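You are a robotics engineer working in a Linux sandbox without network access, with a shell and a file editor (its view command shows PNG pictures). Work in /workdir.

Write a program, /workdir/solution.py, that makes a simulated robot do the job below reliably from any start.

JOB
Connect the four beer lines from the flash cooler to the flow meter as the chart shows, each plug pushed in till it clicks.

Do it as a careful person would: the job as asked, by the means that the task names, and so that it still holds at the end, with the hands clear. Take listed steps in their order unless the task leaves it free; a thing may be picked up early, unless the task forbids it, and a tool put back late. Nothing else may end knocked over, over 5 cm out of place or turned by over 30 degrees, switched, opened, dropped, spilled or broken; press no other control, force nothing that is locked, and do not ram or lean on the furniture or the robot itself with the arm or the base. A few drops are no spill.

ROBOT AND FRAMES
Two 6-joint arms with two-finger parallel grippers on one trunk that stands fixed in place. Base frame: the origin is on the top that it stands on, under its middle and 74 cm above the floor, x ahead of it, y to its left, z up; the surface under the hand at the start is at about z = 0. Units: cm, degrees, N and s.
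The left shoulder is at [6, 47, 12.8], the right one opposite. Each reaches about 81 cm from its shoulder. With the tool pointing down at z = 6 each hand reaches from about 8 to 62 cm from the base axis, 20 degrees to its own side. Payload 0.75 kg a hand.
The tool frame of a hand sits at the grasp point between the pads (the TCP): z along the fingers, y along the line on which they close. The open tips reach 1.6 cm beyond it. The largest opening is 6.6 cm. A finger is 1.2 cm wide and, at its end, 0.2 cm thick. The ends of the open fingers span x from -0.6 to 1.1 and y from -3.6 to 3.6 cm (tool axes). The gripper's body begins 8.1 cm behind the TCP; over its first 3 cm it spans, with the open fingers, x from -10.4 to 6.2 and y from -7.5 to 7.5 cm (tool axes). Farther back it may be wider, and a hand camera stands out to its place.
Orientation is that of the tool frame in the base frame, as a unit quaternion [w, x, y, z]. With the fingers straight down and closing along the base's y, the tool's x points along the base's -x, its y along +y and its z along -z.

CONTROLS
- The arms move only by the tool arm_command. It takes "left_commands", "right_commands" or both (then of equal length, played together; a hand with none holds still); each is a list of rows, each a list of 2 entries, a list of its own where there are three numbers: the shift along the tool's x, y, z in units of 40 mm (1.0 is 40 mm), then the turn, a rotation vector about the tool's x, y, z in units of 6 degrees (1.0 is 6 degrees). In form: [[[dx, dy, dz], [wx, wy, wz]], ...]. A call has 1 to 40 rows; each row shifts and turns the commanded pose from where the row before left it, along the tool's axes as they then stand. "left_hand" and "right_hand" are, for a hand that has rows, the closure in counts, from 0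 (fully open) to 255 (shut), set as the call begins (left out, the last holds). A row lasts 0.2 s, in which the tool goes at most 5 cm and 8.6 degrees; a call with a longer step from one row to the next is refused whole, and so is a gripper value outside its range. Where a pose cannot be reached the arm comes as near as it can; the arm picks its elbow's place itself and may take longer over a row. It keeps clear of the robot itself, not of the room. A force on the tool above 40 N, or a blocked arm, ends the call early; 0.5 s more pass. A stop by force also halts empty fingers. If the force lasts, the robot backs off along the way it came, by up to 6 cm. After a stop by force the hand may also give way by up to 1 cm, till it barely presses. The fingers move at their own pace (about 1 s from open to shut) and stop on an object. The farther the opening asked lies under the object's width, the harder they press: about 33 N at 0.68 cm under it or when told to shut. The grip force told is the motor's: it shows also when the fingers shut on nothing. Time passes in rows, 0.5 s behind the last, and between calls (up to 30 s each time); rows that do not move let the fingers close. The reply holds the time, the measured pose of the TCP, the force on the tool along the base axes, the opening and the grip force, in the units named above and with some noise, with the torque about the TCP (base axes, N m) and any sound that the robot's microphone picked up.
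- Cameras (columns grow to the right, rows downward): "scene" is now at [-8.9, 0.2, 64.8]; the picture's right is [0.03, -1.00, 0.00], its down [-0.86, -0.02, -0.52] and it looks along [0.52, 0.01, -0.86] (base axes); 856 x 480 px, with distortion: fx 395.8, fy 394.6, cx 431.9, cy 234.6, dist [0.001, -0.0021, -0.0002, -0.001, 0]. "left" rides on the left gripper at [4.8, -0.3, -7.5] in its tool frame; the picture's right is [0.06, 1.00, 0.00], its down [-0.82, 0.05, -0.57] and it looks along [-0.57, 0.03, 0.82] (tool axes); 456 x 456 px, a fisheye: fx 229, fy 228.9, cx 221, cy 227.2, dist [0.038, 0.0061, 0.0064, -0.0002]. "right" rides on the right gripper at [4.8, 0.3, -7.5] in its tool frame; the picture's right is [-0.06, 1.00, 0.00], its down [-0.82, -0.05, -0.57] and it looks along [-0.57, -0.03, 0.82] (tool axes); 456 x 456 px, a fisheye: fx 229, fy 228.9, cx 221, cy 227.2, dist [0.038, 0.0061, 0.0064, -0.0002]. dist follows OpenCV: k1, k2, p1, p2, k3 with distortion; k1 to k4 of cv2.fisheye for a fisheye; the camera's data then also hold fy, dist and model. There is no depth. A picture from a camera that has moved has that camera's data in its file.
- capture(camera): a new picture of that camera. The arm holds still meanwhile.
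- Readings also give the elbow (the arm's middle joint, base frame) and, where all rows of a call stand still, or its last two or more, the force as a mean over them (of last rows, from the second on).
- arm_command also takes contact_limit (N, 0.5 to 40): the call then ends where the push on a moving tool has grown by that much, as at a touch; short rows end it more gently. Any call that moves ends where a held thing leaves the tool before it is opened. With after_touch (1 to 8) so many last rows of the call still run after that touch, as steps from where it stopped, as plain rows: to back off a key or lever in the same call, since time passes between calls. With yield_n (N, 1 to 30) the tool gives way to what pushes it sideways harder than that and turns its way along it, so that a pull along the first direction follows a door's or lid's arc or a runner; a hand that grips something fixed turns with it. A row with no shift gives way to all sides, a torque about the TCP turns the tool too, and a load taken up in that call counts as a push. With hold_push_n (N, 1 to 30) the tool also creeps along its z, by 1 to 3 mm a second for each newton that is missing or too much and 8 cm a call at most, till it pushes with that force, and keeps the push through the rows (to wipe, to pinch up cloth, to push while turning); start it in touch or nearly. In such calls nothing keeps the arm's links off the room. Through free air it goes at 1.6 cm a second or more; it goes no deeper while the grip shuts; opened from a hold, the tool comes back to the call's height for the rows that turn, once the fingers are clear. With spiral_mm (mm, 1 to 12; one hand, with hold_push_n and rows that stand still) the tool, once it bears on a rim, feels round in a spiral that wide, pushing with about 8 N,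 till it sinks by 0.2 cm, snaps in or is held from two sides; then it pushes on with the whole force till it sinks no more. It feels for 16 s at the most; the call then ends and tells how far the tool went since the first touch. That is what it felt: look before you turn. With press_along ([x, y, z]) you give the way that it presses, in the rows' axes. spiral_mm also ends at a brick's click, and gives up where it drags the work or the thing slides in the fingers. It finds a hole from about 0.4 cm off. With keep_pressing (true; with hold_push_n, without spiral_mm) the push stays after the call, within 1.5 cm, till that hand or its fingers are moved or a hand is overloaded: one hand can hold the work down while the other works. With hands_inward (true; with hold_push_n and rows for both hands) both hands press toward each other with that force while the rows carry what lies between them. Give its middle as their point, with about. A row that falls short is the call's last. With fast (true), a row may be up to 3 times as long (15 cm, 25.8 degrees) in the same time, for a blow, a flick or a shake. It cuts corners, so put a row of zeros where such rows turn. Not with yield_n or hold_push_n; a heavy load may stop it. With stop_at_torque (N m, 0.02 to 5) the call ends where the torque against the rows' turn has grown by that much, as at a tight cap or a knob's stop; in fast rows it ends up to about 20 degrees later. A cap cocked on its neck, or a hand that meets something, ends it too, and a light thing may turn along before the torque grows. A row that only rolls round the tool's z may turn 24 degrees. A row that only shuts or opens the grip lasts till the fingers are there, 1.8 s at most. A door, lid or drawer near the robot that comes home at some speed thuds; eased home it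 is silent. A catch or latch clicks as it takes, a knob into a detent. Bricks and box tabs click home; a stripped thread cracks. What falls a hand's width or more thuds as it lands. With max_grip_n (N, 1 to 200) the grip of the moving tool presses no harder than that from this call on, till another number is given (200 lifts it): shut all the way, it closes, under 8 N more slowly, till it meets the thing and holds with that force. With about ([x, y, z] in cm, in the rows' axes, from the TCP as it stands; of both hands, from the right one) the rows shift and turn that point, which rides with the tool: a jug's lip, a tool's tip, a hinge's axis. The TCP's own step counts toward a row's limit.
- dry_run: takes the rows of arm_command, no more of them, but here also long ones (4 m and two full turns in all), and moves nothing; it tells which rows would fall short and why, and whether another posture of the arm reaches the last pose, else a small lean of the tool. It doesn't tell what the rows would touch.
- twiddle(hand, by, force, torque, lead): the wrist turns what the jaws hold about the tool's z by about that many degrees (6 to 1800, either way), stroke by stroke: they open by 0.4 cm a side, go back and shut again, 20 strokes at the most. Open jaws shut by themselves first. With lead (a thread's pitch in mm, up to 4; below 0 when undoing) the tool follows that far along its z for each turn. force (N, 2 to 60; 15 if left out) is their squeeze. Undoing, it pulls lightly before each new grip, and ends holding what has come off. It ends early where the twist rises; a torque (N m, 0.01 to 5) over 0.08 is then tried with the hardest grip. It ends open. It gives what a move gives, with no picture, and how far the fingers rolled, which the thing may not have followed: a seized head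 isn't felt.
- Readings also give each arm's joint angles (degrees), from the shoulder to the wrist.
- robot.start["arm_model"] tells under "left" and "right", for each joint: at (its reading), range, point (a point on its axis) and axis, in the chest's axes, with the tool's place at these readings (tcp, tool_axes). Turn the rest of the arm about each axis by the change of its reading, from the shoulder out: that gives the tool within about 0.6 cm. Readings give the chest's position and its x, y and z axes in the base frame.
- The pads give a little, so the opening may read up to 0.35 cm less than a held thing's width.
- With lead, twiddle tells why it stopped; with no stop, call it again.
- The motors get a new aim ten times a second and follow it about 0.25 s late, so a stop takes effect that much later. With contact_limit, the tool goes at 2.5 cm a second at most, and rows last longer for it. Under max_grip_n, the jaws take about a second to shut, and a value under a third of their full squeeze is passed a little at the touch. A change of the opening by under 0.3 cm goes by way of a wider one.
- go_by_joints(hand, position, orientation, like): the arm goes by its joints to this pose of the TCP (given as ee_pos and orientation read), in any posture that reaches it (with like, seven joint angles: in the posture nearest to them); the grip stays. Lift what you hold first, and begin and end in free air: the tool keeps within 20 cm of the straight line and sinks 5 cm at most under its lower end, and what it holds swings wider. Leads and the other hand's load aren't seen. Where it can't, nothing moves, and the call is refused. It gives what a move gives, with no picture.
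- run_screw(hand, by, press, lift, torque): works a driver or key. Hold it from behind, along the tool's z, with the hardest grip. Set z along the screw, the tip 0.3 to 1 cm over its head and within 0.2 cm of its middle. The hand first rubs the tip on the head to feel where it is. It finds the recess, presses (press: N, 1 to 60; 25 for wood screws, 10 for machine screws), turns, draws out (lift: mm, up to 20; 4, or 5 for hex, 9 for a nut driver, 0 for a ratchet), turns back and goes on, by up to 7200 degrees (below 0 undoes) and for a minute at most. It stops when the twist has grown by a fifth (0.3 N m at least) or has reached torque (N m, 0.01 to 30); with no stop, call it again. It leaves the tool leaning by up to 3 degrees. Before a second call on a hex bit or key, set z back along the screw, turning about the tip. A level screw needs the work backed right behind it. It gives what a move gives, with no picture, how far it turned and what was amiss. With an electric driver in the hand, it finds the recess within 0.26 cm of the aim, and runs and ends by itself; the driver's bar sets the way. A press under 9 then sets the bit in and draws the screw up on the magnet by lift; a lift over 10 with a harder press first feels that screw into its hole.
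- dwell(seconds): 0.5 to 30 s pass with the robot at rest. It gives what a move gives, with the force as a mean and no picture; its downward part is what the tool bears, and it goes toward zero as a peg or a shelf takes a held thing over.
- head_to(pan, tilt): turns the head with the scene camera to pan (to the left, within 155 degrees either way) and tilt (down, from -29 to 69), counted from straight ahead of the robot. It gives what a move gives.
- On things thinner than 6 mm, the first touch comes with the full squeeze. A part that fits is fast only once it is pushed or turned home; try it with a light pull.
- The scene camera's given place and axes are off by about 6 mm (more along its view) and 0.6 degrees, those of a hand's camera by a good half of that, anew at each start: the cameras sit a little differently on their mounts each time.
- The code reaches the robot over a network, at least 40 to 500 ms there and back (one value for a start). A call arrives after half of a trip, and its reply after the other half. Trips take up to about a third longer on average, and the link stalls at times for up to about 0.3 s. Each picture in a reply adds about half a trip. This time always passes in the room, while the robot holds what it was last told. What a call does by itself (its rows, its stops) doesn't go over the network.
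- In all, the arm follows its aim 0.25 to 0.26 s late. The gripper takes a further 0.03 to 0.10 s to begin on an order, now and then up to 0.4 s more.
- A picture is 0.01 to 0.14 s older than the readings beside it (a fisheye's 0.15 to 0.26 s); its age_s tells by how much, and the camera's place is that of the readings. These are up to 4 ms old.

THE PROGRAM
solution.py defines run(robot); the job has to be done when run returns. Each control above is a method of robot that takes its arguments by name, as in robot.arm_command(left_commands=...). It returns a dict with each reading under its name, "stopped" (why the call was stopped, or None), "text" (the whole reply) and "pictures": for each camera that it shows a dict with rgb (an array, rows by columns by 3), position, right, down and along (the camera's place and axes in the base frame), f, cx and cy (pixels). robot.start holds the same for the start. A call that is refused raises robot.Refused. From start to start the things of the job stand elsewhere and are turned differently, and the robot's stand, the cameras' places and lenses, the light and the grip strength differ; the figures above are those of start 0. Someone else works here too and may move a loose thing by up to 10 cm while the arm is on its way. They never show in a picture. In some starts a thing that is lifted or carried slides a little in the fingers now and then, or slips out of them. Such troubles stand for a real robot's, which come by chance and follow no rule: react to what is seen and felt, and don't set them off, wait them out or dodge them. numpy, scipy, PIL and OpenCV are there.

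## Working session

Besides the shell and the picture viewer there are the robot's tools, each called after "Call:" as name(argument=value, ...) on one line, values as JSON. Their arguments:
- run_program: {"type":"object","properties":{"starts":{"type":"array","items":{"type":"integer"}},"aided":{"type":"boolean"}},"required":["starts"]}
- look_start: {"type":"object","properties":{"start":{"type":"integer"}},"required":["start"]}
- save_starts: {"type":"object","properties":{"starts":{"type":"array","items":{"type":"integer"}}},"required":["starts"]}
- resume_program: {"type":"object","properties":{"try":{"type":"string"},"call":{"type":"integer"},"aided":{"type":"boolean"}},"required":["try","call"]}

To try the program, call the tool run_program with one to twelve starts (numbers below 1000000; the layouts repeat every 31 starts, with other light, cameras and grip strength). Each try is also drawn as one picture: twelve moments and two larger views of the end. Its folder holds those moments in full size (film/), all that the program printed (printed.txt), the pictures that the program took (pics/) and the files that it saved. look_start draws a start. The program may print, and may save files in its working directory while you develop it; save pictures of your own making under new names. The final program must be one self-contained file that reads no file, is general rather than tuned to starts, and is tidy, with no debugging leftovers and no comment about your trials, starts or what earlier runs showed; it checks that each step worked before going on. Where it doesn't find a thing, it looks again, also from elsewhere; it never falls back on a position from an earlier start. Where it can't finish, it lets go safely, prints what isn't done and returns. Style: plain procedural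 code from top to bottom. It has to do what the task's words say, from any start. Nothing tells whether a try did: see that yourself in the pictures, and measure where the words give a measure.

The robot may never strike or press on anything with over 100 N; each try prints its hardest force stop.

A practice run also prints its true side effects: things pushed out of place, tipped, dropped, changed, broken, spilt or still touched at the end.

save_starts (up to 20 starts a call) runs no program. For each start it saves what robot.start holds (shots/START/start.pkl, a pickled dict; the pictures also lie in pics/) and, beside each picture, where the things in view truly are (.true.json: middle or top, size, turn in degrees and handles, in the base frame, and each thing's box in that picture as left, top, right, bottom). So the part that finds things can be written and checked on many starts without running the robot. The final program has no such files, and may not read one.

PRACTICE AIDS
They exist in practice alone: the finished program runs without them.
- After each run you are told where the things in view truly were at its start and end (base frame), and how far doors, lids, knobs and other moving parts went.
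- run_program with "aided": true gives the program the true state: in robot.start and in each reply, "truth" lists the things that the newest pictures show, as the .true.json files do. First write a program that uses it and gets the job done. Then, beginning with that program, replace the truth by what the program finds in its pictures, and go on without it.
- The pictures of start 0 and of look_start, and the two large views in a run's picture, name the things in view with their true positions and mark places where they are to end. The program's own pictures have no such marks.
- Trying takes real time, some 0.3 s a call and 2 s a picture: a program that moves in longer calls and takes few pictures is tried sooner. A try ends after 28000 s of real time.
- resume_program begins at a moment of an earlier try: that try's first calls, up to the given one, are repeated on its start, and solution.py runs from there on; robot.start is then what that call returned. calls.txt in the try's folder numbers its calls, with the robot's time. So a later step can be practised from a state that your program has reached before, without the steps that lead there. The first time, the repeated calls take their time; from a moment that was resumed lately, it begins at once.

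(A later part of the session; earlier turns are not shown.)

```bash
cd /workdir; ls; ls runs dev src; wc src/*; cat src/a_head.py src/b_geom.py src/c_plug.py
```

```text
dev
pics
runs
shots
solution.py
src
start0
dev:
a.png
cal.py
geo.py
kin.py
lag.py
m0.png
m1.png
m2.png
m3.png
m4.png
m5.png
mont.py
sheet.py
t1.py
t2.py
t3.py
util.py
xlib.py

runs:
002_start1
004_start0
005_start0
006_start0
007_start0
008_start0
009_start2
009_start6

src:
a_head.py
b_geom.py
c_plug.py
d_hand.py
e_socket.py
g_move.py
   37   222  1217 src/a_head.py
   77   430  3287 src/b_geom.py
  126   877  6463 src/c_plug.py
   28   167  1270 src/d_hand.py
  113   683  5762 src/e_socket.py
  167   901  7365 src/g_move.py
  548  3280 25364 total
"""Connect the four beer lines from the flash cooler to the flow meter as the chart shows.

The head camera finds the sockets and the loose plugs. The hands lie a few degrees and up to 2 cm from
their readings, so every grasp and every insertion is aimed with the camera of the hand that does it.
Lengths are in cm and angles in degrees. A frame is a 3 x 3 matrix whose columns are its axes.
"""
import itertools

import cv2
import numpy as np
from scipy.spatial.transform import Rotation

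COLOURS = ("red", "white", "yellow", "blue")
HANDS = ("left", "right")
UP = np.array([0.0, 0.0, 1.0])

# A plug's frame sits in the middle of its eight-sided body: x toward the tip, z through the upper flat.
BODY_HALF = 1.4
BODY_RADIUS = 0.8
STEM_RADIUS = 0.4
TIP = 3.0

# The fingers end this far beyond the tool centre point.
FINGER_END = 1.6

# Each unit has a level row of four sockets, a grey ring around a dark bore each.
SOCKET_HEIGHT = 5.0
SOCKET_PITCH = 5.5
RING_RADIUS = 1.0
BORE_RADIUS = 0.43

JOINTS = [0, 1, 3, 4, 5, 6]
DEAD_BAND = np.array([0.27, 0.5, 0.5, 0.12, 0.12, 0.3])
STRAIGHT_ELBOW = 15.0
FULL_OPENING = 6.6
PARK = {"left": np.array([24.0, 45, 28, 0, 0, 0]), "right": np.array([24.0, -42, 28, 0, 0, 0])}


# ---------------------------------------------------------------- geometry and cameras

def turn(axis, degrees):
    return Rotation.from_euler(axis, degrees, degrees=True).as_matrix()


def unit(vectors):
    return vectors / np.linalg.norm(vectors, axis=-1, keepdims=True)


def heading(vector):
    return float(np.degrees(np.arctan2(vector[1], vector[0])))


def camera_axes(picture):
    return np.array([picture["right"], picture["down"], picture["along"]], float).T


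def project(picture, points):
    """Pixels (column, row) of points in the base frame."""
    x, y, z = np.moveaxis((points - picture["position"]) @ camera_axes(picture), -1, 0)
    k = picture["dist"]
    if picture["model"] == "fisheye":
        radius = np.hypot(x, y) + 1e-9
        angle = np.arctan2(radius, z)
        t = angle * angle
        scale = angle * (1 + t * (k[0] + t * (k[1] + t * (k[2] + t * k[3])))) / radius
        u, v = x * scale, y * scale
    else:
        x, y = x / np.maximum(z, 1e-3), y / np.maximum(z, 1e-3)
        t = np.minimum(x * x + y * y, 4.0)
        scale = 1 + t * (k[0] + t * (k[1] + t * k[4]))
        u = x * scale + 2 * k[2] * x * y + k[3] * (t + 2 * x * x)
        v = y * scale + 2 * k[3] * x * y + k[2] * (t + 2 * y * y)
    return np.stack([picture["f"] * u + picture["cx"], picture["fy"] * v + picture["cy"]], -1)


def rays(picture, pixels):
    """Directions in the base frame in which these pixels look."""
    matrix = np.array([[picture["f"], 0, picture["cx"]], [0, picture["fy"], picture["cy"]], [0, 0, 1]])
    lens = cv2.fisheye if picture["model"] == "fisheye" else cv2
    flat = lens.undistortPoints(np.array(pixels, float).reshape(-1, 1, 2), matrix, np.array(picture["dist"], float))
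    return unit(np.c_[flat.reshape(-1, 2), np.ones(len(flat))] @ camera_axes(picture).T)


def sample(image, pixels):
    """Values of a float image at pixels of any shape; 0 outside it."""
    flat = pixels.reshape(-1, 2).astype(np.float32)
    grid = np.concatenate([flat, np.zeros((-len(flat) % 1024, 2), np.float32)]).reshape(-1, 1024, 2)
    values = cv2.remap(image, grid, None, cv2.INTER_LINEAR)
    return values.reshape(grid.shape[0] * 1024, -1)[:len(flat)].reshape(pixels.shape[:-1] + image.shape[2:])


def ramp(values, low, high):
    return np.clip((values - low) / (high - low), 0, 1)


def edge_field(image, blur, floor):
    """The image's gradient, scaled so that any clear edge has a strength near 1."""
    smooth = cv2.GaussianBlur(image, (0, 0), blur)
    field = np.dstack([cv2.Scharr(smooth, -1, 1, 0), cv2.Scharr(smooth, -1, 0, 1)]) / 32
    peak = cv2.dilate(np.linalg.norm(field, axis=2), np.ones((5, 5), np.uint8))
    return field / (cv2.GaussianBlur(peak, (0, 0), 1.5) + floor / blur)[..., None]


def search(score, start, spread, rounds, count=500):
    """Maximise score, which takes rows of parameters, by drawing ever closer around the best rows."""
    draws = np.random.default_rng(0)
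    mean, cover = np.array(start, float), np.diag(np.square(spread))
    for _ in range(rounds):
        rows = draws.multivariate_normal(mean, cover, count)
        best = rows[np.argsort(-score(rows))[:count // 10]]
        cover = 0.8 * (best - mean).T @ (best - mean) / len(best) + 0.1 * cover
        mean = best.mean(0)
    return mean


# ---------------------------------------------------------------- seeing plugs

def colour_strength(picture, colour):
    """An image that is high on a line of this colour and about 0 on the table and the fingers."""
    r, g, b = np.moveaxis(picture["rgb"].astype(np.float32), 2, 0)
    if colour == "red":
        return r - np.maximum(g, b)
    if colour == "yellow":
        return np.minimum(r, g) - b
    if colour == "blue":
        return b - (r + g) / 2
    return np.minimum(np.minimum(r, g), b)


def colour_masks(picture):
    """Soft masks, 0 to 1, for the four colours, for light grey plastic and for the green table."""
    rgb = cv2.GaussianBlur(picture["rgb"].astype(np.float32), (0, 0), 0.5) + 8
    r, g, b = np.moveaxis(rgb, 2, 0)
    top, low = rgb.max(2), rgb.min(2)
    green = (g - (r + b) / 2) / g
    table = (green > 0.08) & (g >= top) & (top > 45)
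    weight = cv2.GaussianBlur(table.astype(np.float32), (0, 0), 9) + 1e-3
    ground = (cv2.GaussianBlur(low * table, (0, 0), 9) + 0.15) / weight
    pale = ramp((top - low) / top, 0.3, 0.2)
    return {
        "red": ramp((r - np.maximum(g, b)) / r, 0.25, 0.45),
        "yellow": ramp((np.minimum(r, g) - b) / top, 0.25, 0.42) * ramp(g / r, 0.55, 0.68) * ramp(g / r, 1.2, 1.08),
        "blue": ramp((b - np.maximum(r, 0.9 * g)) / b, 0.12, 0.32),
        "white": pale * ramp(low / ground, 1.15, 1.5),
        "grey": pale * ramp(low / ground, 1.0, 1.3),
        "table": ramp(green, 0.04, 0.1) * ramp(g / top, 0.9, 0.98),
    }


def plug_likeness(picture, masks, colour, centres, axes):
    """How well plugs with these centres and axes match: a body with free sides, a stem and a hose."""
    across = unit(np.cross(axes, centres - picture["position"]))

    def seen(mask, along, aside=(0.0,)):
        offsets = np.array(list(itertools.product(along, aside)))
        points = centres[:, None] + offsets[:, :1] * axes[:, None] + offsets[:, 1:] * across[:, None]
        return sample(masks[mask], project(picture, points))

    body = seen(colour, (-0.9, 0, 0.9), (-0.5, 0, 0.5)).mean(1)
    sides = 1 - seen(colour, (-0.9, 0, 0.9), (-1.4, 1.4)).mean(1)
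    ends = 1 - seen(colour, (-2.9, 2.8), (-0.8, 0.8)).mean(1)
    stem = seen("grey", (2.35, 2.75)).mean(1)
    past_stem = 1 - seen("grey" if colour == "white" else colour, (3.9, 4.4)).mean(1)
    hose = seen(colour, (-3.0, -3.8, -4.6), (-0.2, 0, 0.2)).reshape(-1, 3, 3).max(2).mean(1)
    table = seen("table", (-3, -1, 1, 3), (-2.2, 2.2)).mean(1)
    return (body ** 2 * sides * ends * (0.3 + 0.7 * stem) * (0.4 + 0.6 * past_stem) * (0.3 + 0.7 * hose)
            * (0.3 + 0.7 * ramp(table, 0, 0.5)))


def find_plugs(picture, masks, colour, near, within):
    """Plugs of this colour that lie on the table around a point, as (score, centre, yaw), the best first."""
    steps = np.arange(-within, within, 0.3)
    grid = np.stack(np.meshgrid(near[0] + steps, near[1] + steps, [BODY_RADIUS]), -1)[:, :, 0]
    cover = cv2.blur(sample(masks[colour], project(picture, grid)), (3, 3))
    spots = grid[(cover > 0.6) & (cv2.blur(cover, (25, 25)) < 0.45)]
    if not len(spots):
        return []
    yaws = np.arange(-180, 180, 10)
    scores = np.array([plug_likeness(picture, masks, colour, spots, np.tile(turn("z", yaw)[:, 0], (len(spots), 1)))
                       for yaw in yaws])
    found = []
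    while scores.max() > 0.12 and len(found) < 4:
        row, spot = np.unravel_index(scores.argmax(), scores.shape)
        found.append((float(scores[row, spot]), spots[spot], float(yaws[row])))
        scores[:, np.linalg.norm(spots - spots[spot], axis=1) < 3.0] = 0
    return found


def outline_match(picture, field, centres, frames, rear, front, radius, crease=0.0):
    """How well the outlines of eight-sided prisms lie on edges that rise inward: (sum, length), in pixels.

    With crease, the edge between the lit upper flats and the shaded rear face counts too.
    """
    angles = np.radians(np.arange(8) * 45.0)
    flats = np.stack([0 * angles, np.cos(angles), np.sin(angles)], 1)
    ring = (flats + np.roll(flats, 1, 0)) * radius / (1 + np.cos(np.pi / 4))
    corners = np.concatenate([ring + [rear, 0, 0], ring + [front, 0, 0]])
    pixels = project(picture, centres[:, None] + corners @ frames.transpose(0, 2, 1))
    eye = np.einsum("ni,nij->nj", picture["position"] - centres, frames)
    shown = (eye @ flats.T > radius).astype(float)
    rear_shown, front_shown = eye[:, :1] < rear, eye[:, :1] > front
    here, after = np.arange(8), (np.arange(8) + 1) % 8
    first, second = pixels[:, np.r_[here, here, 8 + after]], pixels[:, np.r_[8 + here, after, 8 + here]]
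    sense = np.concatenate([np.roll(shown, 1, 1) - shown, shown - rear_shown * (1 - crease * shown),
                            shown - front_shown], 1)
    span = second - first
    along = np.array([0.15, 0.38, 0.62, 0.85])[:, None]
    slope = sample(field, first[:, :, None] + along * span[:, :, None]).mean(2)
    flux = slope[..., 0] * span[..., 1] - slope[..., 1] * span[..., 0]
    return (sense * flux).sum(1), (np.abs(sense) * np.linalg.norm(span, axis=2)).sum(1)


def fit_plug(picture, colour, centre, frame, spread, stem):
    """Refine a plug's pose on its outline. Returns centre, frame and the share of the outline that matches.

    spread tells how far it may be off: along and about the x, y and z of its frame.
    """
    strength = colour_strength(picture, colour)
    spread = np.array(spread, float)

    def poses(rows):
        turns = Rotation.from_euler("xyz", rows[:, 3:], degrees=True).as_matrix()
        return centre + rows[:, :3] @ frame.T, frame @ turns

    def score(rows):
        centres, frames = poses(rows)
        total = outline_match(picture, body_edges, centres, frames, -BODY_HALF, BODY_HALF, BODY_RADIUS, 0.5)[0]
        if stem:
            total += outline_match(picture, stem_edges, centres, frames, TIP - 0.9, TIP, STEM_RADIUS)[0]
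        return total - 1.5 * np.square(rows / spread).sum(1)

    best = np.zeros(6)
    for blur, share, rounds in ((2.0, 1.0, 7), (0.8, 0.3, 9)):
        body_edges = edge_field(strength, blur, 3.0)
        stem_edges = edge_field(colour_strength(picture, "white"), blur, 3.0)
        best = search(score, best, spread * share, rounds)
    centres, frames = poses(best[None])
    total, length = outline_match(picture, body_edges, centres, frames, -BODY_HALF, BODY_HALF, BODY_RADIUS)
    return centres[0], frames[0], float(total[0] / length[0])
```

```bash
cd /workdir; cat src/d_hand.py src/e_socket.py src/g_move.py
```

```text
def camera_offset(picture, tcp, tool, width):
    """How far a hand's camera sits from its given place, in tool axes, judged by the open fingertips.

    Returns the offset and the share of the fingertips' outline that matches.
    """
    rgb = picture["rgb"].astype(np.float32)
    dullness = 2 * rgb.min(2) - 3 * rgb.max(2)
    outline = np.array([[-1.05, 0.55], [0.0, -0.02], [0.9, -0.02], [0.35, 1.95]])
    along = np.linspace(0.1, 0.9, 6)[:, None]

    def match(offsets):
        total = length = 0
        for side in (-1, 1):
            points = np.c_[outline[:, 0], side * (width / 2 + outline[:, 1]), np.full(4, FINGER_END)]
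            pixels = project(picture, tcp + (points - offsets[:, None]) @ tool.T)
            span = np.diff(pixels, axis=1)
            slope = sample(edges, pixels[:, :-1, None] + along * span[:, :, None]).mean(2)
            total += side * (slope[..., 1] * span[..., 0] - slope[..., 0] * span[..., 1]).sum(1)
            length += np.linalg.norm(span, axis=2).sum(1)
        return total / length

    offset = np.zeros(3)
    for blur, spread in ((3.0, 0.4), (1.0, 0.1)):
        edges = edge_field(dullness, blur, 6.0)
        offset = search(match, offset, [spread] * 3, 6)
    return offset, float(match(offset[None])[0])


# ---------------------------------------------------------------- seeing sockets

def grey_image(picture):
    return np.sqrt(picture["rgb"].astype(np.float32).mean(2) * 128)


def circle(radius, count):
    """Points around a socket's middle, in a frame whose x goes into the socket."""
    angles = np.linspace(0, 2 * np.pi, count, endpoint=False)
    return radius * np.stack([0 * angles, np.cos(angles), np.sin(angles)], 1)


def socket_likeness(picture, free, centres):
    """How much each place looks like a dark bore in an even grey ring; free marks the pixels that count."""
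    grey = grey_image(picture)

    def level(points):
        pixels = project(picture, centres[..., None, :] + points)
        values, weights = sample(grey, pixels), sample(free, pixels) + 1e-4
        mean = np.average(values, -1, weights)
        return mean, np.sqrt(np.average(np.square(values - mean[..., None]), -1, weights)), weights.mean(-1)

    bore, _, bore_seen = level(circle(0.55 * BORE_RADIUS, 6))
    ring, uneven, ring_seen = level(circle((BORE_RADIUS + RING_RADIUS) / 2 + 0.03, 12))
    return np.maximum(ring - bore - 1.5 * uneven, 0) / (ring + 10) * ramp(np.minimum(bore_seen, ring_seen), 0.1, 0.45)


def row_places(centres, frames):
    """The four sockets of rows with these middles and frames, from left to right."""
    steps = (1.5 - np.arange(4))[:, None] * SOCKET_PITCH
    return centres[..., None, :] + steps * frames[..., None, :, 1]


def rows_in_scene(picture):
    """The middles of the cooler's and the meter's rows of sockets, or None. The meter's face is the dark one."""
    step = SOCKET_PITCH / 22
    grid = np.stack(np.meshgrid(np.arange(35, 70, step), np.arange(-40, 70, step), [SOCKET_HEIGHT]), -1)[:, :, 0]
    likeness = socket_likeness(picture, np.ones(picture["rgb"].shape[:2], np.float32), grid)
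    likeness = cv2.dilate(likeness.astype(np.float32), np.ones((3, 3), np.uint8))
    scores = np.max([np.prod([np.roll(likeness, (22 * i - 33, round(slant * (i - 1.5))), (0, 1)) for i in range(4)], 0)
                     for slant in (-1.3, 0, 1.3)], 0) ** 0.25
    scores = cv2.blur(scores, (3, 3))
    middles = []
    for _ in range(2):
        if scores.max() < 0.05:
            return None
        middles.append(grid[np.unravel_index(scores.argmax(), scores.shape)])
        scores[np.abs(grid[..., 1] - middles[-1][1]) < 4 * SOCKET_PITCH] = 0
    between = np.array([[0, i * SOCKET_PITCH, 0] for i in (-1, 0, 1)])
    middles.sort(key=lambda middle: -sample(grey_image(picture), project(picture, middle + between)).mean())
    return {"cooler": middles[0], "meter": middles[1]}


def ring_match(picture, edges, centres, frames):
    """How well sockets lie on the picture's edges: the sum along the rims of bore and ring, in pixels."""
    total = 0
    for radius in (BORE_RADIUS, RING_RADIUS):
        pixels = project(picture, centres[..., None, :] + circle(radius, 28) @ np.swapaxes(frames, -1, -2))
        span = (np.roll(pixels, -1, -2) - np.roll(pixels, 1, -2)) / 2
        slope = sample(edges, pixels)
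        flux = slope[..., 1] * span[..., 0] - slope[..., 0] * span[..., 1]
        total += 1.5 * flux.sum(-1) if radius == BORE_RADIUS else np.maximum(-flux, 0.5 * flux).sum(-1)
    return total


def fit_row(picture, near):
    """The middle and frame of the row of sockets near a point, seen whole by a hand's camera, or None."""
    step = 0.15
    aside, up = np.arange(-16, 16, step), np.arange(-6, 6, step)
    grid = near + np.stack(np.meshgrid([0], aside, up, indexing="ij"), -1)[0]
    likeness = socket_likeness(picture, np.ones(picture["rgb"].shape[:2], np.float32), grid).astype(np.float32)
    peaks = np.argwhere((likeness == cv2.dilate(likeness, np.ones((15, 15), np.uint8))) & (likeness > 0.1))
    spots = grid[tuple(peaks[np.argsort(-likeness[tuple(peaks.T)])[:8]].T)]
    fours = [np.array(four) for four in itertools.combinations(sorted(spots, key=lambda spot: -spot[1]), 4)]
    if not fours:
        return None
    four = min(fours, key=lambda spots: np.abs(np.diff(spots, axis=0) + [0, SOCKET_PITCH, 0]).sum())
    if np.abs(np.diff(four, axis=0) + [0, SOCKET_PITCH, 0]).max() > 1.5 or np.abs(np.diff(four, 2, axis=0)).max() > 0.7:
        return None

    def poses(rows):
        return four.mean(0) + rows[:, :3], Rotation.from_euler("xz", rows[:, 3:], degrees=True).as_matrix()

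    def near_peaks(rows):
        return -np.square(project(picture, row_places(*poses(rows))) - project(picture, four)).sum((1, 2))

    def on_edges(rows):
        centres, frames = poses(rows)
        return ring_match(picture, edges, row_places(centres, frames), frames[:, None]).sum(1)

    edges = edge_field(grey_image(picture), 0.9, 2.0)
    best = search(near_peaks, np.zeros(5), [2.5, 1, 1.5, 4, 5], 14)
    centres, frames = poses(search(on_edges, best, [0.15, 0.08, 0.1, 0.4, 0.8], 8)[None])
    return centres[0], frames[0]


def fit_socket(picture, free, near, frame, within, depth):
    """The middle of the socket near a point, or None. depth tells how far off the point may be along the view."""
    steps = np.arange(-within, within, 0.06)
    grid = near + np.stack(np.meshgrid([0], steps, steps), -1).reshape(-1, 3) @ frame.T
    likeness = socket_likeness(picture, free, grid)
    if likeness.max() < 0.12:
        return None
    spot = grid[likeness > 0.9 * likeness.max()].mean(0)
    ways = np.array([unit(spot - picture["position"]), frame[:, 1], frame[:, 2]])
    edges = edge_field(grey_image(picture), 0.9, 2.0) * cv2.erode(free, np.ones((3, 3), np.uint8))[..., None]

    def score(rows):
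        return ring_match(picture, edges, spot + rows @ ways, frame) - np.square(rows[:, 0] / depth)

    return spot + search(score, np.zeros(3), [depth, 0.12, 0.12], 8) @ ways


# ---------------------------------------------------------------- arms
# A pose is [x, y, z, yaw, pitch, roll]. At zero angles the fingers point down; pitch leans their tips
# toward yaw, which is the way a held plug points, and roll turns the hand about that way.

def tool_frame(pose):
    return Rotation.from_euler("ZXY", [pose[3], pose[5], 180 - pose[4]], degrees=True).as_matrix()


def wrapped(angle):
    return (angle + 180) % 360 - 180


def pose_of(position, frame, yaw_near):
    yaw, roll, lean = Rotation.from_matrix(frame).as_euler("ZXY", degrees=True)
    return np.r_[position, yaw_near + wrapped(yaw - yaw_near), wrapped(180 - lean), roll]


def arm_chain(start, hand):
    """An arm's joint axes, ranges and tool in the base frame, as they stand at the start."""
    model, chest = start["arm_model"][hand], np.array(start["chest axes"], float)
    chain = {name: np.array(model[name], float)[JOINTS] for name in ("at", "range", "point", "axis")}
    chain["point"] = chain["point"] @ chest + start["chest position"]
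    chain["axis"] = unit(chain["axis"] @ chest)
    chain["tcp"] = np.array(model["tcp"]) @ chest + start["chest position"]
    chain["tool"] = Rotation.from_matrix((np.array(model["tool_axes"]) @ chest).T).as_matrix()
    return chain


def forward(chain, joints):
    """The tool's position and frame at these joint angles, and its motion for a radian of each joint."""
    turns = Rotation.from_rotvec(chain["axis"] * (joints - chain["at"])[:, None], degrees=True).as_matrix()
    frame, shift, points, axes = np.eye(3), np.zeros(3), [], []
    for point, axis, rotation in zip(chain["point"], chain["axis"], turns):
        points.append(frame @ point + shift)
        axes.append(frame @ axis)
        shift = shift + frame @ (point - rotation @ point)
        frame = frame @ rotation
    position = frame @ chain["tcp"] + shift
    return position, frame @ chain["tool"], np.c_[np.cross(axes, position - np.array(points)), 20 * np.array(axes)].T


def inverse(chain, joints, pose):
    """The joint angles near the given ones that put the tool at a pose, or None."""
    wanted = tool_frame(pose)
    for _ in range(25):
        position, frame, motion = forward(chain, joints)
        error = np.r_[pose[:3] - position, 20 * Rotation.from_matrix(wanted @ frame.T).as_rotvec()]
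        if np.linalg.norm(error) < 0.005:
            return joints
        step = np.degrees(np.linalg.solve(motion.T @ motion + 0.3 * np.eye(6), motion.T @ error))
        joints = joints + step * min(1, 20 / np.abs(step).max())
    return None


def between(first, last, step, swing):
    """Poses on the straight way from first (left out) to last, at most step cm and swing degrees apart."""
    change = last - first
    count = int(max(np.linalg.norm(change[:3]) / step, np.linalg.norm(change[3:]) / swing)) + 1
    return [first + change * (i + 1) / count for i in range(count)]


def route_margin(chain, joints, poses):
    """By how many degrees the arm stays off its stops, its full stretch and a straight wrist along a route."""
    margin = np.inf
    for first, last in zip(poses, poses[1:]):
        for pose in between(first, last, 10, 20):
            joints = inverse(chain, joints, pose)
            if joints is None:
                return -np.inf
            margin = min(margin, *(joints - chain["range"][:, 0]), *(chain["range"][:, 1] - joints),
                         (joints[2] - STRAIGHT_ELBOW) / 2, joints[4] - 5)
            if margin < 0:
                return margin
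    return margin


def take_readings(rig, reply):
    for hand in HANDS:
        arm = rig[hand]
        w, x, y, z = reply[hand + "_orientation"]
        arm["pose"] = pose_of(reply[hand + "_ee_pos"], Rotation.from_quat([x, y, z, w]).as_matrix(), arm["aim"][3])
        coarse = np.array(reply[hand + "_joint angles"], float)[JOINTS]
        fine = inverse(arm["chain"], coarse, arm["pose"])
        arm["joints"] = coarse if fine is None else fine
        arm["width"] = reply[hand + "_width"]


def command(rig, hand, poses, opening=None, **options):
    """Send the hand's aim through these poses, a row each. Returns the reply."""
    arm, rows = rig[hand], []
    for first, last in zip([arm["aim"]] + poses, poses):
        frame = tool_frame(first)
        swing = Rotation.from_matrix(frame.T @ tool_frame(last)).as_rotvec(degrees=True)
        rows.append([((last[:3] - first[:3]) @ frame / 4).tolist(), (swing / 6).tolist()])
    if opening is not None:
        options[hand + "_hand"] = round(255 * (1 - opening / FULL_OPENING))
    reply = rig["robot"].arm_command(**{hand + "_commands": rows}, **options)
    arm["aim"] = poses[-1]
    take_readings(rig, reply)
    if reply["stopped"]:
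        arm["aim"], arm["lead"] = arm["pose"], np.zeros(6)
    return reply


def aim_with_lead(arm, joints, lead):
    return pose_of(*forward(arm["chain"], joints + lead)[:2], arm["aim"][3])


def move(rig, hand, pose, step=3.0, opening=None):
    """Go straight to a pose through free air. Returns whether the hand got there unhindered.

    A joint trails its aim by its dead band, so the aim leads by that much in the way the joint is going.
    """
    arm = rig[hand]
    before = near_end = joints = arm["joints"]
    for passed in between(arm["pose"], pose, 4, 10):
        near_end, joints = joints, inverse(arm["chain"], joints, passed)
        if joints is None:
            return False
    way = np.sign(joints - near_end) * (np.abs(joints - near_end) > 0.025)
    lead = np.where(way == 0, arm["lead"], way * DEAD_BAND)
    aim = aim_with_lead(arm, joints, lead)
    aim[3] = pose[3] + wrapped(aim[3] - pose[3])
    poses = between(arm["aim"], aim, step, 2.2 * step + 1)
    poses[-1:] = [(poses[-2] + 2 * aim) / 3, aim, aim] if len(poses) > 1 else [aim, aim]
    for first in range(0, len(poses), 40):
        if command(rig, hand, poses[first:first + 40], opening)["stopped"]:
            return False
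    moved = (arm["joints"] - before) * way > 0.06
    arm["lead"] = np.where(moved, lead, np.clip(joints + lead - arm["joints"], -DEAD_BAND, DEAD_BAND))
    arm["aim"] = aim_with_lead(arm, arm["joints"], arm["lead"])
    return bool(np.linalg.norm(arm["pose"][:3] - pose[:3]) < 2.5)


def settle(rig, hand, pose, tolerance):
    """Go to a nearby pose and correct until the readings agree with it."""
    for _ in range(6):
        if not move(rig, hand, pose, 0.8):
            return False
        if np.linalg.norm(rig[hand]["pose"][:3] - pose[:3]) < tolerance:
            break
    return True


def set_opening(rig, hand, opening):
    command(rig, hand, [rig[hand]["aim"]] * 5, opening)


def look(rig, hand):
    """A picture from a hand's camera, with the camera's place corrected."""
    picture = dict(rig["robot"].capture(camera=hand)["pictures"][hand])
    picture["position"] = picture["position"] + tool_frame(rig[hand]["pose"]) @ rig[hand]["camera"]
    return picture


def make_rig(robot):
    """What the program knows of the robot: for each hand its chain, its aim and its readings."""
    rig = {"robot": robot}
    for hand in HANDS:
        rig[hand] = {"chain": arm_chain(robot.start, hand), "aim": np.zeros(6), "lead": np.zeros(6),
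                     "camera": np.zeros(3)}
    take_readings(rig, robot.start)
    for hand in HANDS:
        rig[hand]["aim"] = rig[hand]["pose"]
    return rig
```

```bash
cd /workdir; cat dev/util.py dev/sheet.py dev/xlib.py; cat runs/008_start0/printed.txt | head -60; ls runs/008_start0
```

```text
import glob, json, pickle, sys, time, cv2, numpy as np
np.set_printoptions(precision=2,suppress=True,linewidth=160)
exec(''.join(open(f).read() for f in sorted(glob.glob('/workdir/src/*.py'))))
def load(path):
    p=json.load(open(path.replace('.png','.json'))); p={k:(np.array(v) if isinstance(v,list) else v) for k,v in p.items()}
    p['rgb']=cv2.imread(path)[:,:,::-1].copy(); return p
def pic(run,n,cam): return load(glob.glob(f'/workdir/runs/{run}*/pics/{n:03d}_{cam}.png')[0])
def draw_plug(p,c,F,w=70,k=5,gamma=0.7,flip=True):
    m=project(p,c).astype(int); o=m-w//2
    im=cv2.getRectSubPix(p['rgb'][:,:,::-1].copy(),(w,w),(float(o[0]+(w-1)/2),float(o[1]+(w-1)/2)))
    im=cv2.resize((255*(im/255.)**gamma).astype(np.uint8),None,fx=k,fy=k,interpolation=cv2.INTER_CUBIC)
    a=np.radians(np.arange(8)*45+22.5)
    for u0,u1,r in ((-BODY_HALF,BODY_HALF,BODY_RADIUS),(TIP,TIP,STEM_RADIUS)):
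        for u in (u0,u1):
            q=(project(p,c+np.c_[a*0+u,np.cos(a)*r/.924,np.sin(a)*r/.924]@F.T)-o+.5)*k-.5
            for x in q: cv2.circle(im,tuple(np.round(x).astype(int)),2,(255,0,255),-1)
    return im[::-1,::-1].copy() if flip else im
def sheet(ims,cols,name='/workdir/dev/a.png'):
    ims=list(ims)
    while len(ims)%cols: ims.append(ims[0]*0)
    cv2.imwrite(name,np.vstack([np.hstack(ims[i:i+cols]) for i in range(0,len(ims),cols)]))
import cv2,glob,sys,numpy as np
# sheet.py run cam first count [cols] [scale]
run,cam,a,n=sys.argv[1],sys.argv[2],int(sys.argv[3]),int(sys.argv[4]); cols=int(sys.argv[5]) if len(sys.argv)>5 else 3; k=float(sys.argv[6]) if len(sys.argv)>6 else 1
d=glob.glob(f'runs/{run}*')[0]
L=[p for p in sorted(glob.glob(f'{d}/pics/*_{cam}.png')) if int(p.split('/')[-1].split('_')[0])>=a][:n]
ims=[]
for p in L:
    im=cv2.imread(p)
    if cam!='scene': im=im[::-1,::-1].copy()
    im=cv2.resize(im,None,fx=k,fy=k,interpolation=cv2.INTER_AREA if k<1 else cv2.INTER_CUBIC)
    cv2.putText(im,p.split('/')[-1].split('_')[0],(5,20),0,.6,(0,255,255),2); ims.append(im)
while len(ims)%cols: ims.append(ims[0]*0)
cv2.imwrite('dev/a.png',np.vstack([np.hstack(ims[i:i+cols]) for i in range(0,len(ims),cols)]))
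import numpy as np, pickle
from scipy.spatial.transform import Rotation as Rot
np.set_printoptions(precision=2,suppress=True,linewidth=160)
def pose(r,h):
    q=r[h+'_orientation']
    return np.array(r[h+'_ee_pos'],float), Rot.from_quat([q[1],q[2],q[3],q[0]]).as_matrix()
def tool_axes(yaw,pitch):
    return (Rot.from_euler('z',yaw,degrees=True)*Rot.from_euler('y',180-pitch,degrees=True)).as_matrix()
def rows_to(p0,R0,p1,R1,step=3.0,turn=6.0):
    w=Rot.from_matrix(R0.T@R1).as_rotvec()
    n=int(max(1,np.ceil(np.linalg.norm(p1-p0)/step),np.ceil(np.degrees(np.linalg.norm(w))/turn)))
    out=[]
    for i in range(n):
        R=R0@Rot.from_rotvec(w*i/n).as_matrix()
        out.append([list(R.T@(p1-p0)/n/4),list(np.degrees(w)/n/6)])
    return out
LOG=[]; cmd={}; G={}
Z=[[0,0,0],[0,0,0]]
def show(tag,r,h):
    p,R=pose(r,h); G['r']=r
    extra=[l for l in r['text'].split('\n') if not l.startswith(('clock','left_','right_','chest','head','left j','right j','stops so'))]
    print(tag,r['clock'],p,'lag',p-cmd[h][0],r[h+'_contact_force'],r[h+'_width'],np.array(r[h+'_joint angles'])[[0,1,3,4,5,6]],extra or '')
    LOG.append((tag,r,dict(cmd)))
def go(h,p,R=None,step=3.0,turn=6.0,**k):
    p=np.array(p,float); R=cmd[h][1] if R is None else R
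    r=G['robot'].arm_command(**{h+'_commands':rows_to(*cmd[h],p,R,step,turn)},**k)
    cmd[h]=pose(r,h) if r['stopped'] else (p,R); show(h[0],r,h); return r
def grip(h,v,n=3,**k):
    r=G['robot'].arm_command(**{h+'_commands':[Z]*n,h+'_hand':v},**k); show('grip',r,h); return r
def cap(c):
    r=G['robot'].capture(camera=c); LOG.append(('cap',r)); return r
def plugs(r,col):
    T=r['truth']; T=T['things'] if isinstance(T,dict) else T
    P=[np.array(t['centre']) for t in T if t['name']==col+' line plug']
    E=[np.array(t['corners']) for t in T if t['name']==col+' beer line']
    out=[]
    for c in P:
        a=None
        if E:
            e=E[0][np.argmin(np.linalg.norm(E[0]-c,axis=1))]; a=(c-e)/np.linalg.norm(c-e)
        out.append((c,a))
    return sorted(out,key=lambda t:-t[0][1])
def begin(robot):
    G['robot']=robot
    for h in ('left','right'): cmd[h]=pose(robot.start,h)
def end(): pickle.dump(LOG,open('log.pkl','wb'))
l 30.2 [38.72 26.64  8.03] lag [-0.28  0.14 -0.47] [1.3, -1.8, -1.1] 1.48 [ 46.8  -0.3 132.4 -64.1  33.4  97.5] 
   plug [40.2 24.7  7.2] [ 1.   -0.04  0.  ]
l 31.5 [38.78 26.61  5.79] lag [-0.22  0.11  0.29] [-1.3, -1.0, 0.8] 1.48 [ 46.7   3.1 134.2 -72.9  31.  107.7] 
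   plug [40.2 24.5  4.8] [ 1.   -0.08  0.04]
l 32.8 [39.63 27.55  5.17] lag [-0.57  0.49 -0.13] [-2.1, 2.3, 0.0] 1.48 [ 44.1   4.1 134.2 -74.3  29.3 107.6] 
   plug [41.1 25.5  4.2] [ 1.   -0.04  0.  ]
l 34.1 [40.03 27.25  5.47] lag [-0.47  0.63 -0.23] [-1.7, 1.8, 0.3] 1.48 [ 44.1   4.4 133.  -73.   29.7 105.8] 
   plug [41.5 25.2  4.5] [ 1.   -0.04  0.  ]
l 35.3 [41.32 26.89  5.59] lag [-0.58  0.41 -0.21] [-2.8, 1.6, -0.2] 1.48 [ 42.8   5.9 130.5 -71.9  29.2 103.2] 
   plug [42.8 24.8  4.6] [ 1.   -0.08  0.  ]
l 36.6 [41.49 26.98  5.6 ] lag [-0.51  0.24 -0.2 ] [-1.9, 1.6, 0.3] 1.48 [ 42.4   6.  130.3 -71.8  28.8 103.1] 
   plug [42.9 24.9  4.6] [ 1.   -0.08  0.  ]
l 37.9 [42.11 27.25  5.53] lag [-0.59  0.35 -0.27] [-2.5, 1.8, 0.3] 1.48 [ 41.3   6.5 129.7 -71.9  28.2 102.2] 
   plug [43.6 25.2  4.5] [ 1.   -0.04  0.  ]
l 39.1 [42.21 27.21  5.6 ] lag [-0.49  0.45 -0.3 ] [-2.0, 2.3, -0.9] 1.48 [ 41.2   6.6 129.4 -71.4  28.3 101.6] 
   plug [43.6 25.2  4.6] [ 1.   -0.04  0.  ]
l 41.1 [42.42 26.93  5.4 ] lag [0. 0. 0.] [-1.6, -1.3, 0.4] 1.48 [ 41.3   7.4 128.7 -71.4  28.1 101.5] ["stopped in row 5 (left hand): the force on the tool changed by as much as was asked; the commanded pose now lies on the row's line, as far along as the tool got"]
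   plug [43.8 24.9  4.4] [ 1.   -0.04  0.  ]
spiral 59.0 [42.5  26.67  5.45] lag [ 0.08 -0.26  0.05] [-2.8, 0.4, 2.1] 1.48 [ 41.4   7.5 128.5 -71.9  28.  101.8] ['the left tool went since the first touch: [0.05, -0.22, 0.13]']
   plug [43.8 24.6  4.4] [ 0.99 -0.08 -0.08]
l 60.3 [42.52 26.63  5.4 ] lag [-0.38 -0.04 -0.05] [-7.9, 1.8, 1.4] 1.48 [ 41.3   7.5 128.5 -71.9  27.6 101.6] 
   plug [43.8 24.6  4.3] [ 1.   -0.04 -0.08]
l 61.6 [42.51 26.53  5.09] lag [-0.79 -0.14 -0.36] [-11.0, 2.8, 2.7] 1.48 [ 41.2   8.1 128.3 -71.6  27.3 101.2] 
   plug [43.9 24.5  4. ] [ 0.99 -0.08 -0.08]
l 62.9 [42.54 26.41  4.85] lag [-1.16 -0.26 -0.6 ] [-18.8, 4.9, 3.4] 1.48 [ 41.2   8.6 128.  -71.2  27.1 100.7] 
   plug [43.9 24.4  3.7] [ 0.99 -0.08 -0.08]
l 64.1 [42.56 26.35  4.6 ] lag [-1.54 -0.32 -0.85] [-21.9, 6.1, 3.6] 1.48 [ 41.2   9.  127.8 -70.6  26.9  99.9] 
   plug [43.9 24.3  3.5] [ 1.   -0.08 -0.04]
l 65.8 [42.57 26.31  4.56] lag [-1.13 -0.36 -0.89] [-16.0, 1.1, 0.9] 1.48 [ 41.2   9.1 127.7 -70.5  26.8  99.8] 
   plug [43.9 24.3  3.5] [ 1.   -0.08 -0.04]
l 67.1 [42.57 26.31  4.57] lag [-0.73 -0.36 -0.88] [-10.0, 0.5, -2.0] 1.48 [ 41.2   9.1 127.8 -70.6  26.8 100.3] 
   plug [43.8 24.2  3.5] [ 0.99 -0.12 -0.04]
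l 68.4 [42.57 26.37  4.6 ] lag [-0.33 -0.3  -0.85] [-3.3, -3.8, -2.9] 1.48 [ 41.2   9.  127.9 -71.4  27.  100.9] 
   plug [43.8 24.3  3.6] [ 1.   -0.08  0.  ]
l 69.7 [42.54 26.68  4.9 ] lag [ 0.04  0.01 -0.55] [0.0, -2.6, -1.9] 1.48 [ 41.2   8.4 128.3 -71.5  27.6 101.3] 
   plug [43.8 24.6  3.9] [ 1.   -0.08 -0.04]
l 71.1 [42.47 26.99  5.13] lag [ 0.37  0.32 -0.32] [2.8, -2.0, -1.0] 1.48 [ 41.2   7.8 128.8 -72.3  28.  102.2] 
   plug [43.8 24.9  4.1] [ 1.   -0.08 -0.04]
l 72.3 [42.22 27.26  5.09] lag [ 0.52  0.59 -0.36] [2.7, -2.3, -1.4] 1.48 [ 41.2   7.4 129.5 -72.7  28.2 102.9] 
   plug [43.6 25.2  4.1] [ 1.   -0.08  0.  ]
l 73.6 [41.81 27.28  5.12] lag [ 0.51  0.61 -0.33] [2.3, -2.1, -1.6] 1.48 [ 41.7   6.9 130.2 -72.9  28.5 103.6] 
   plug [43.1 25.2  4.1] [ 1.   -0.08  0.  ]
calls.txt
film
film.png
log.pkl
pics
printed.txt
solution.py
```

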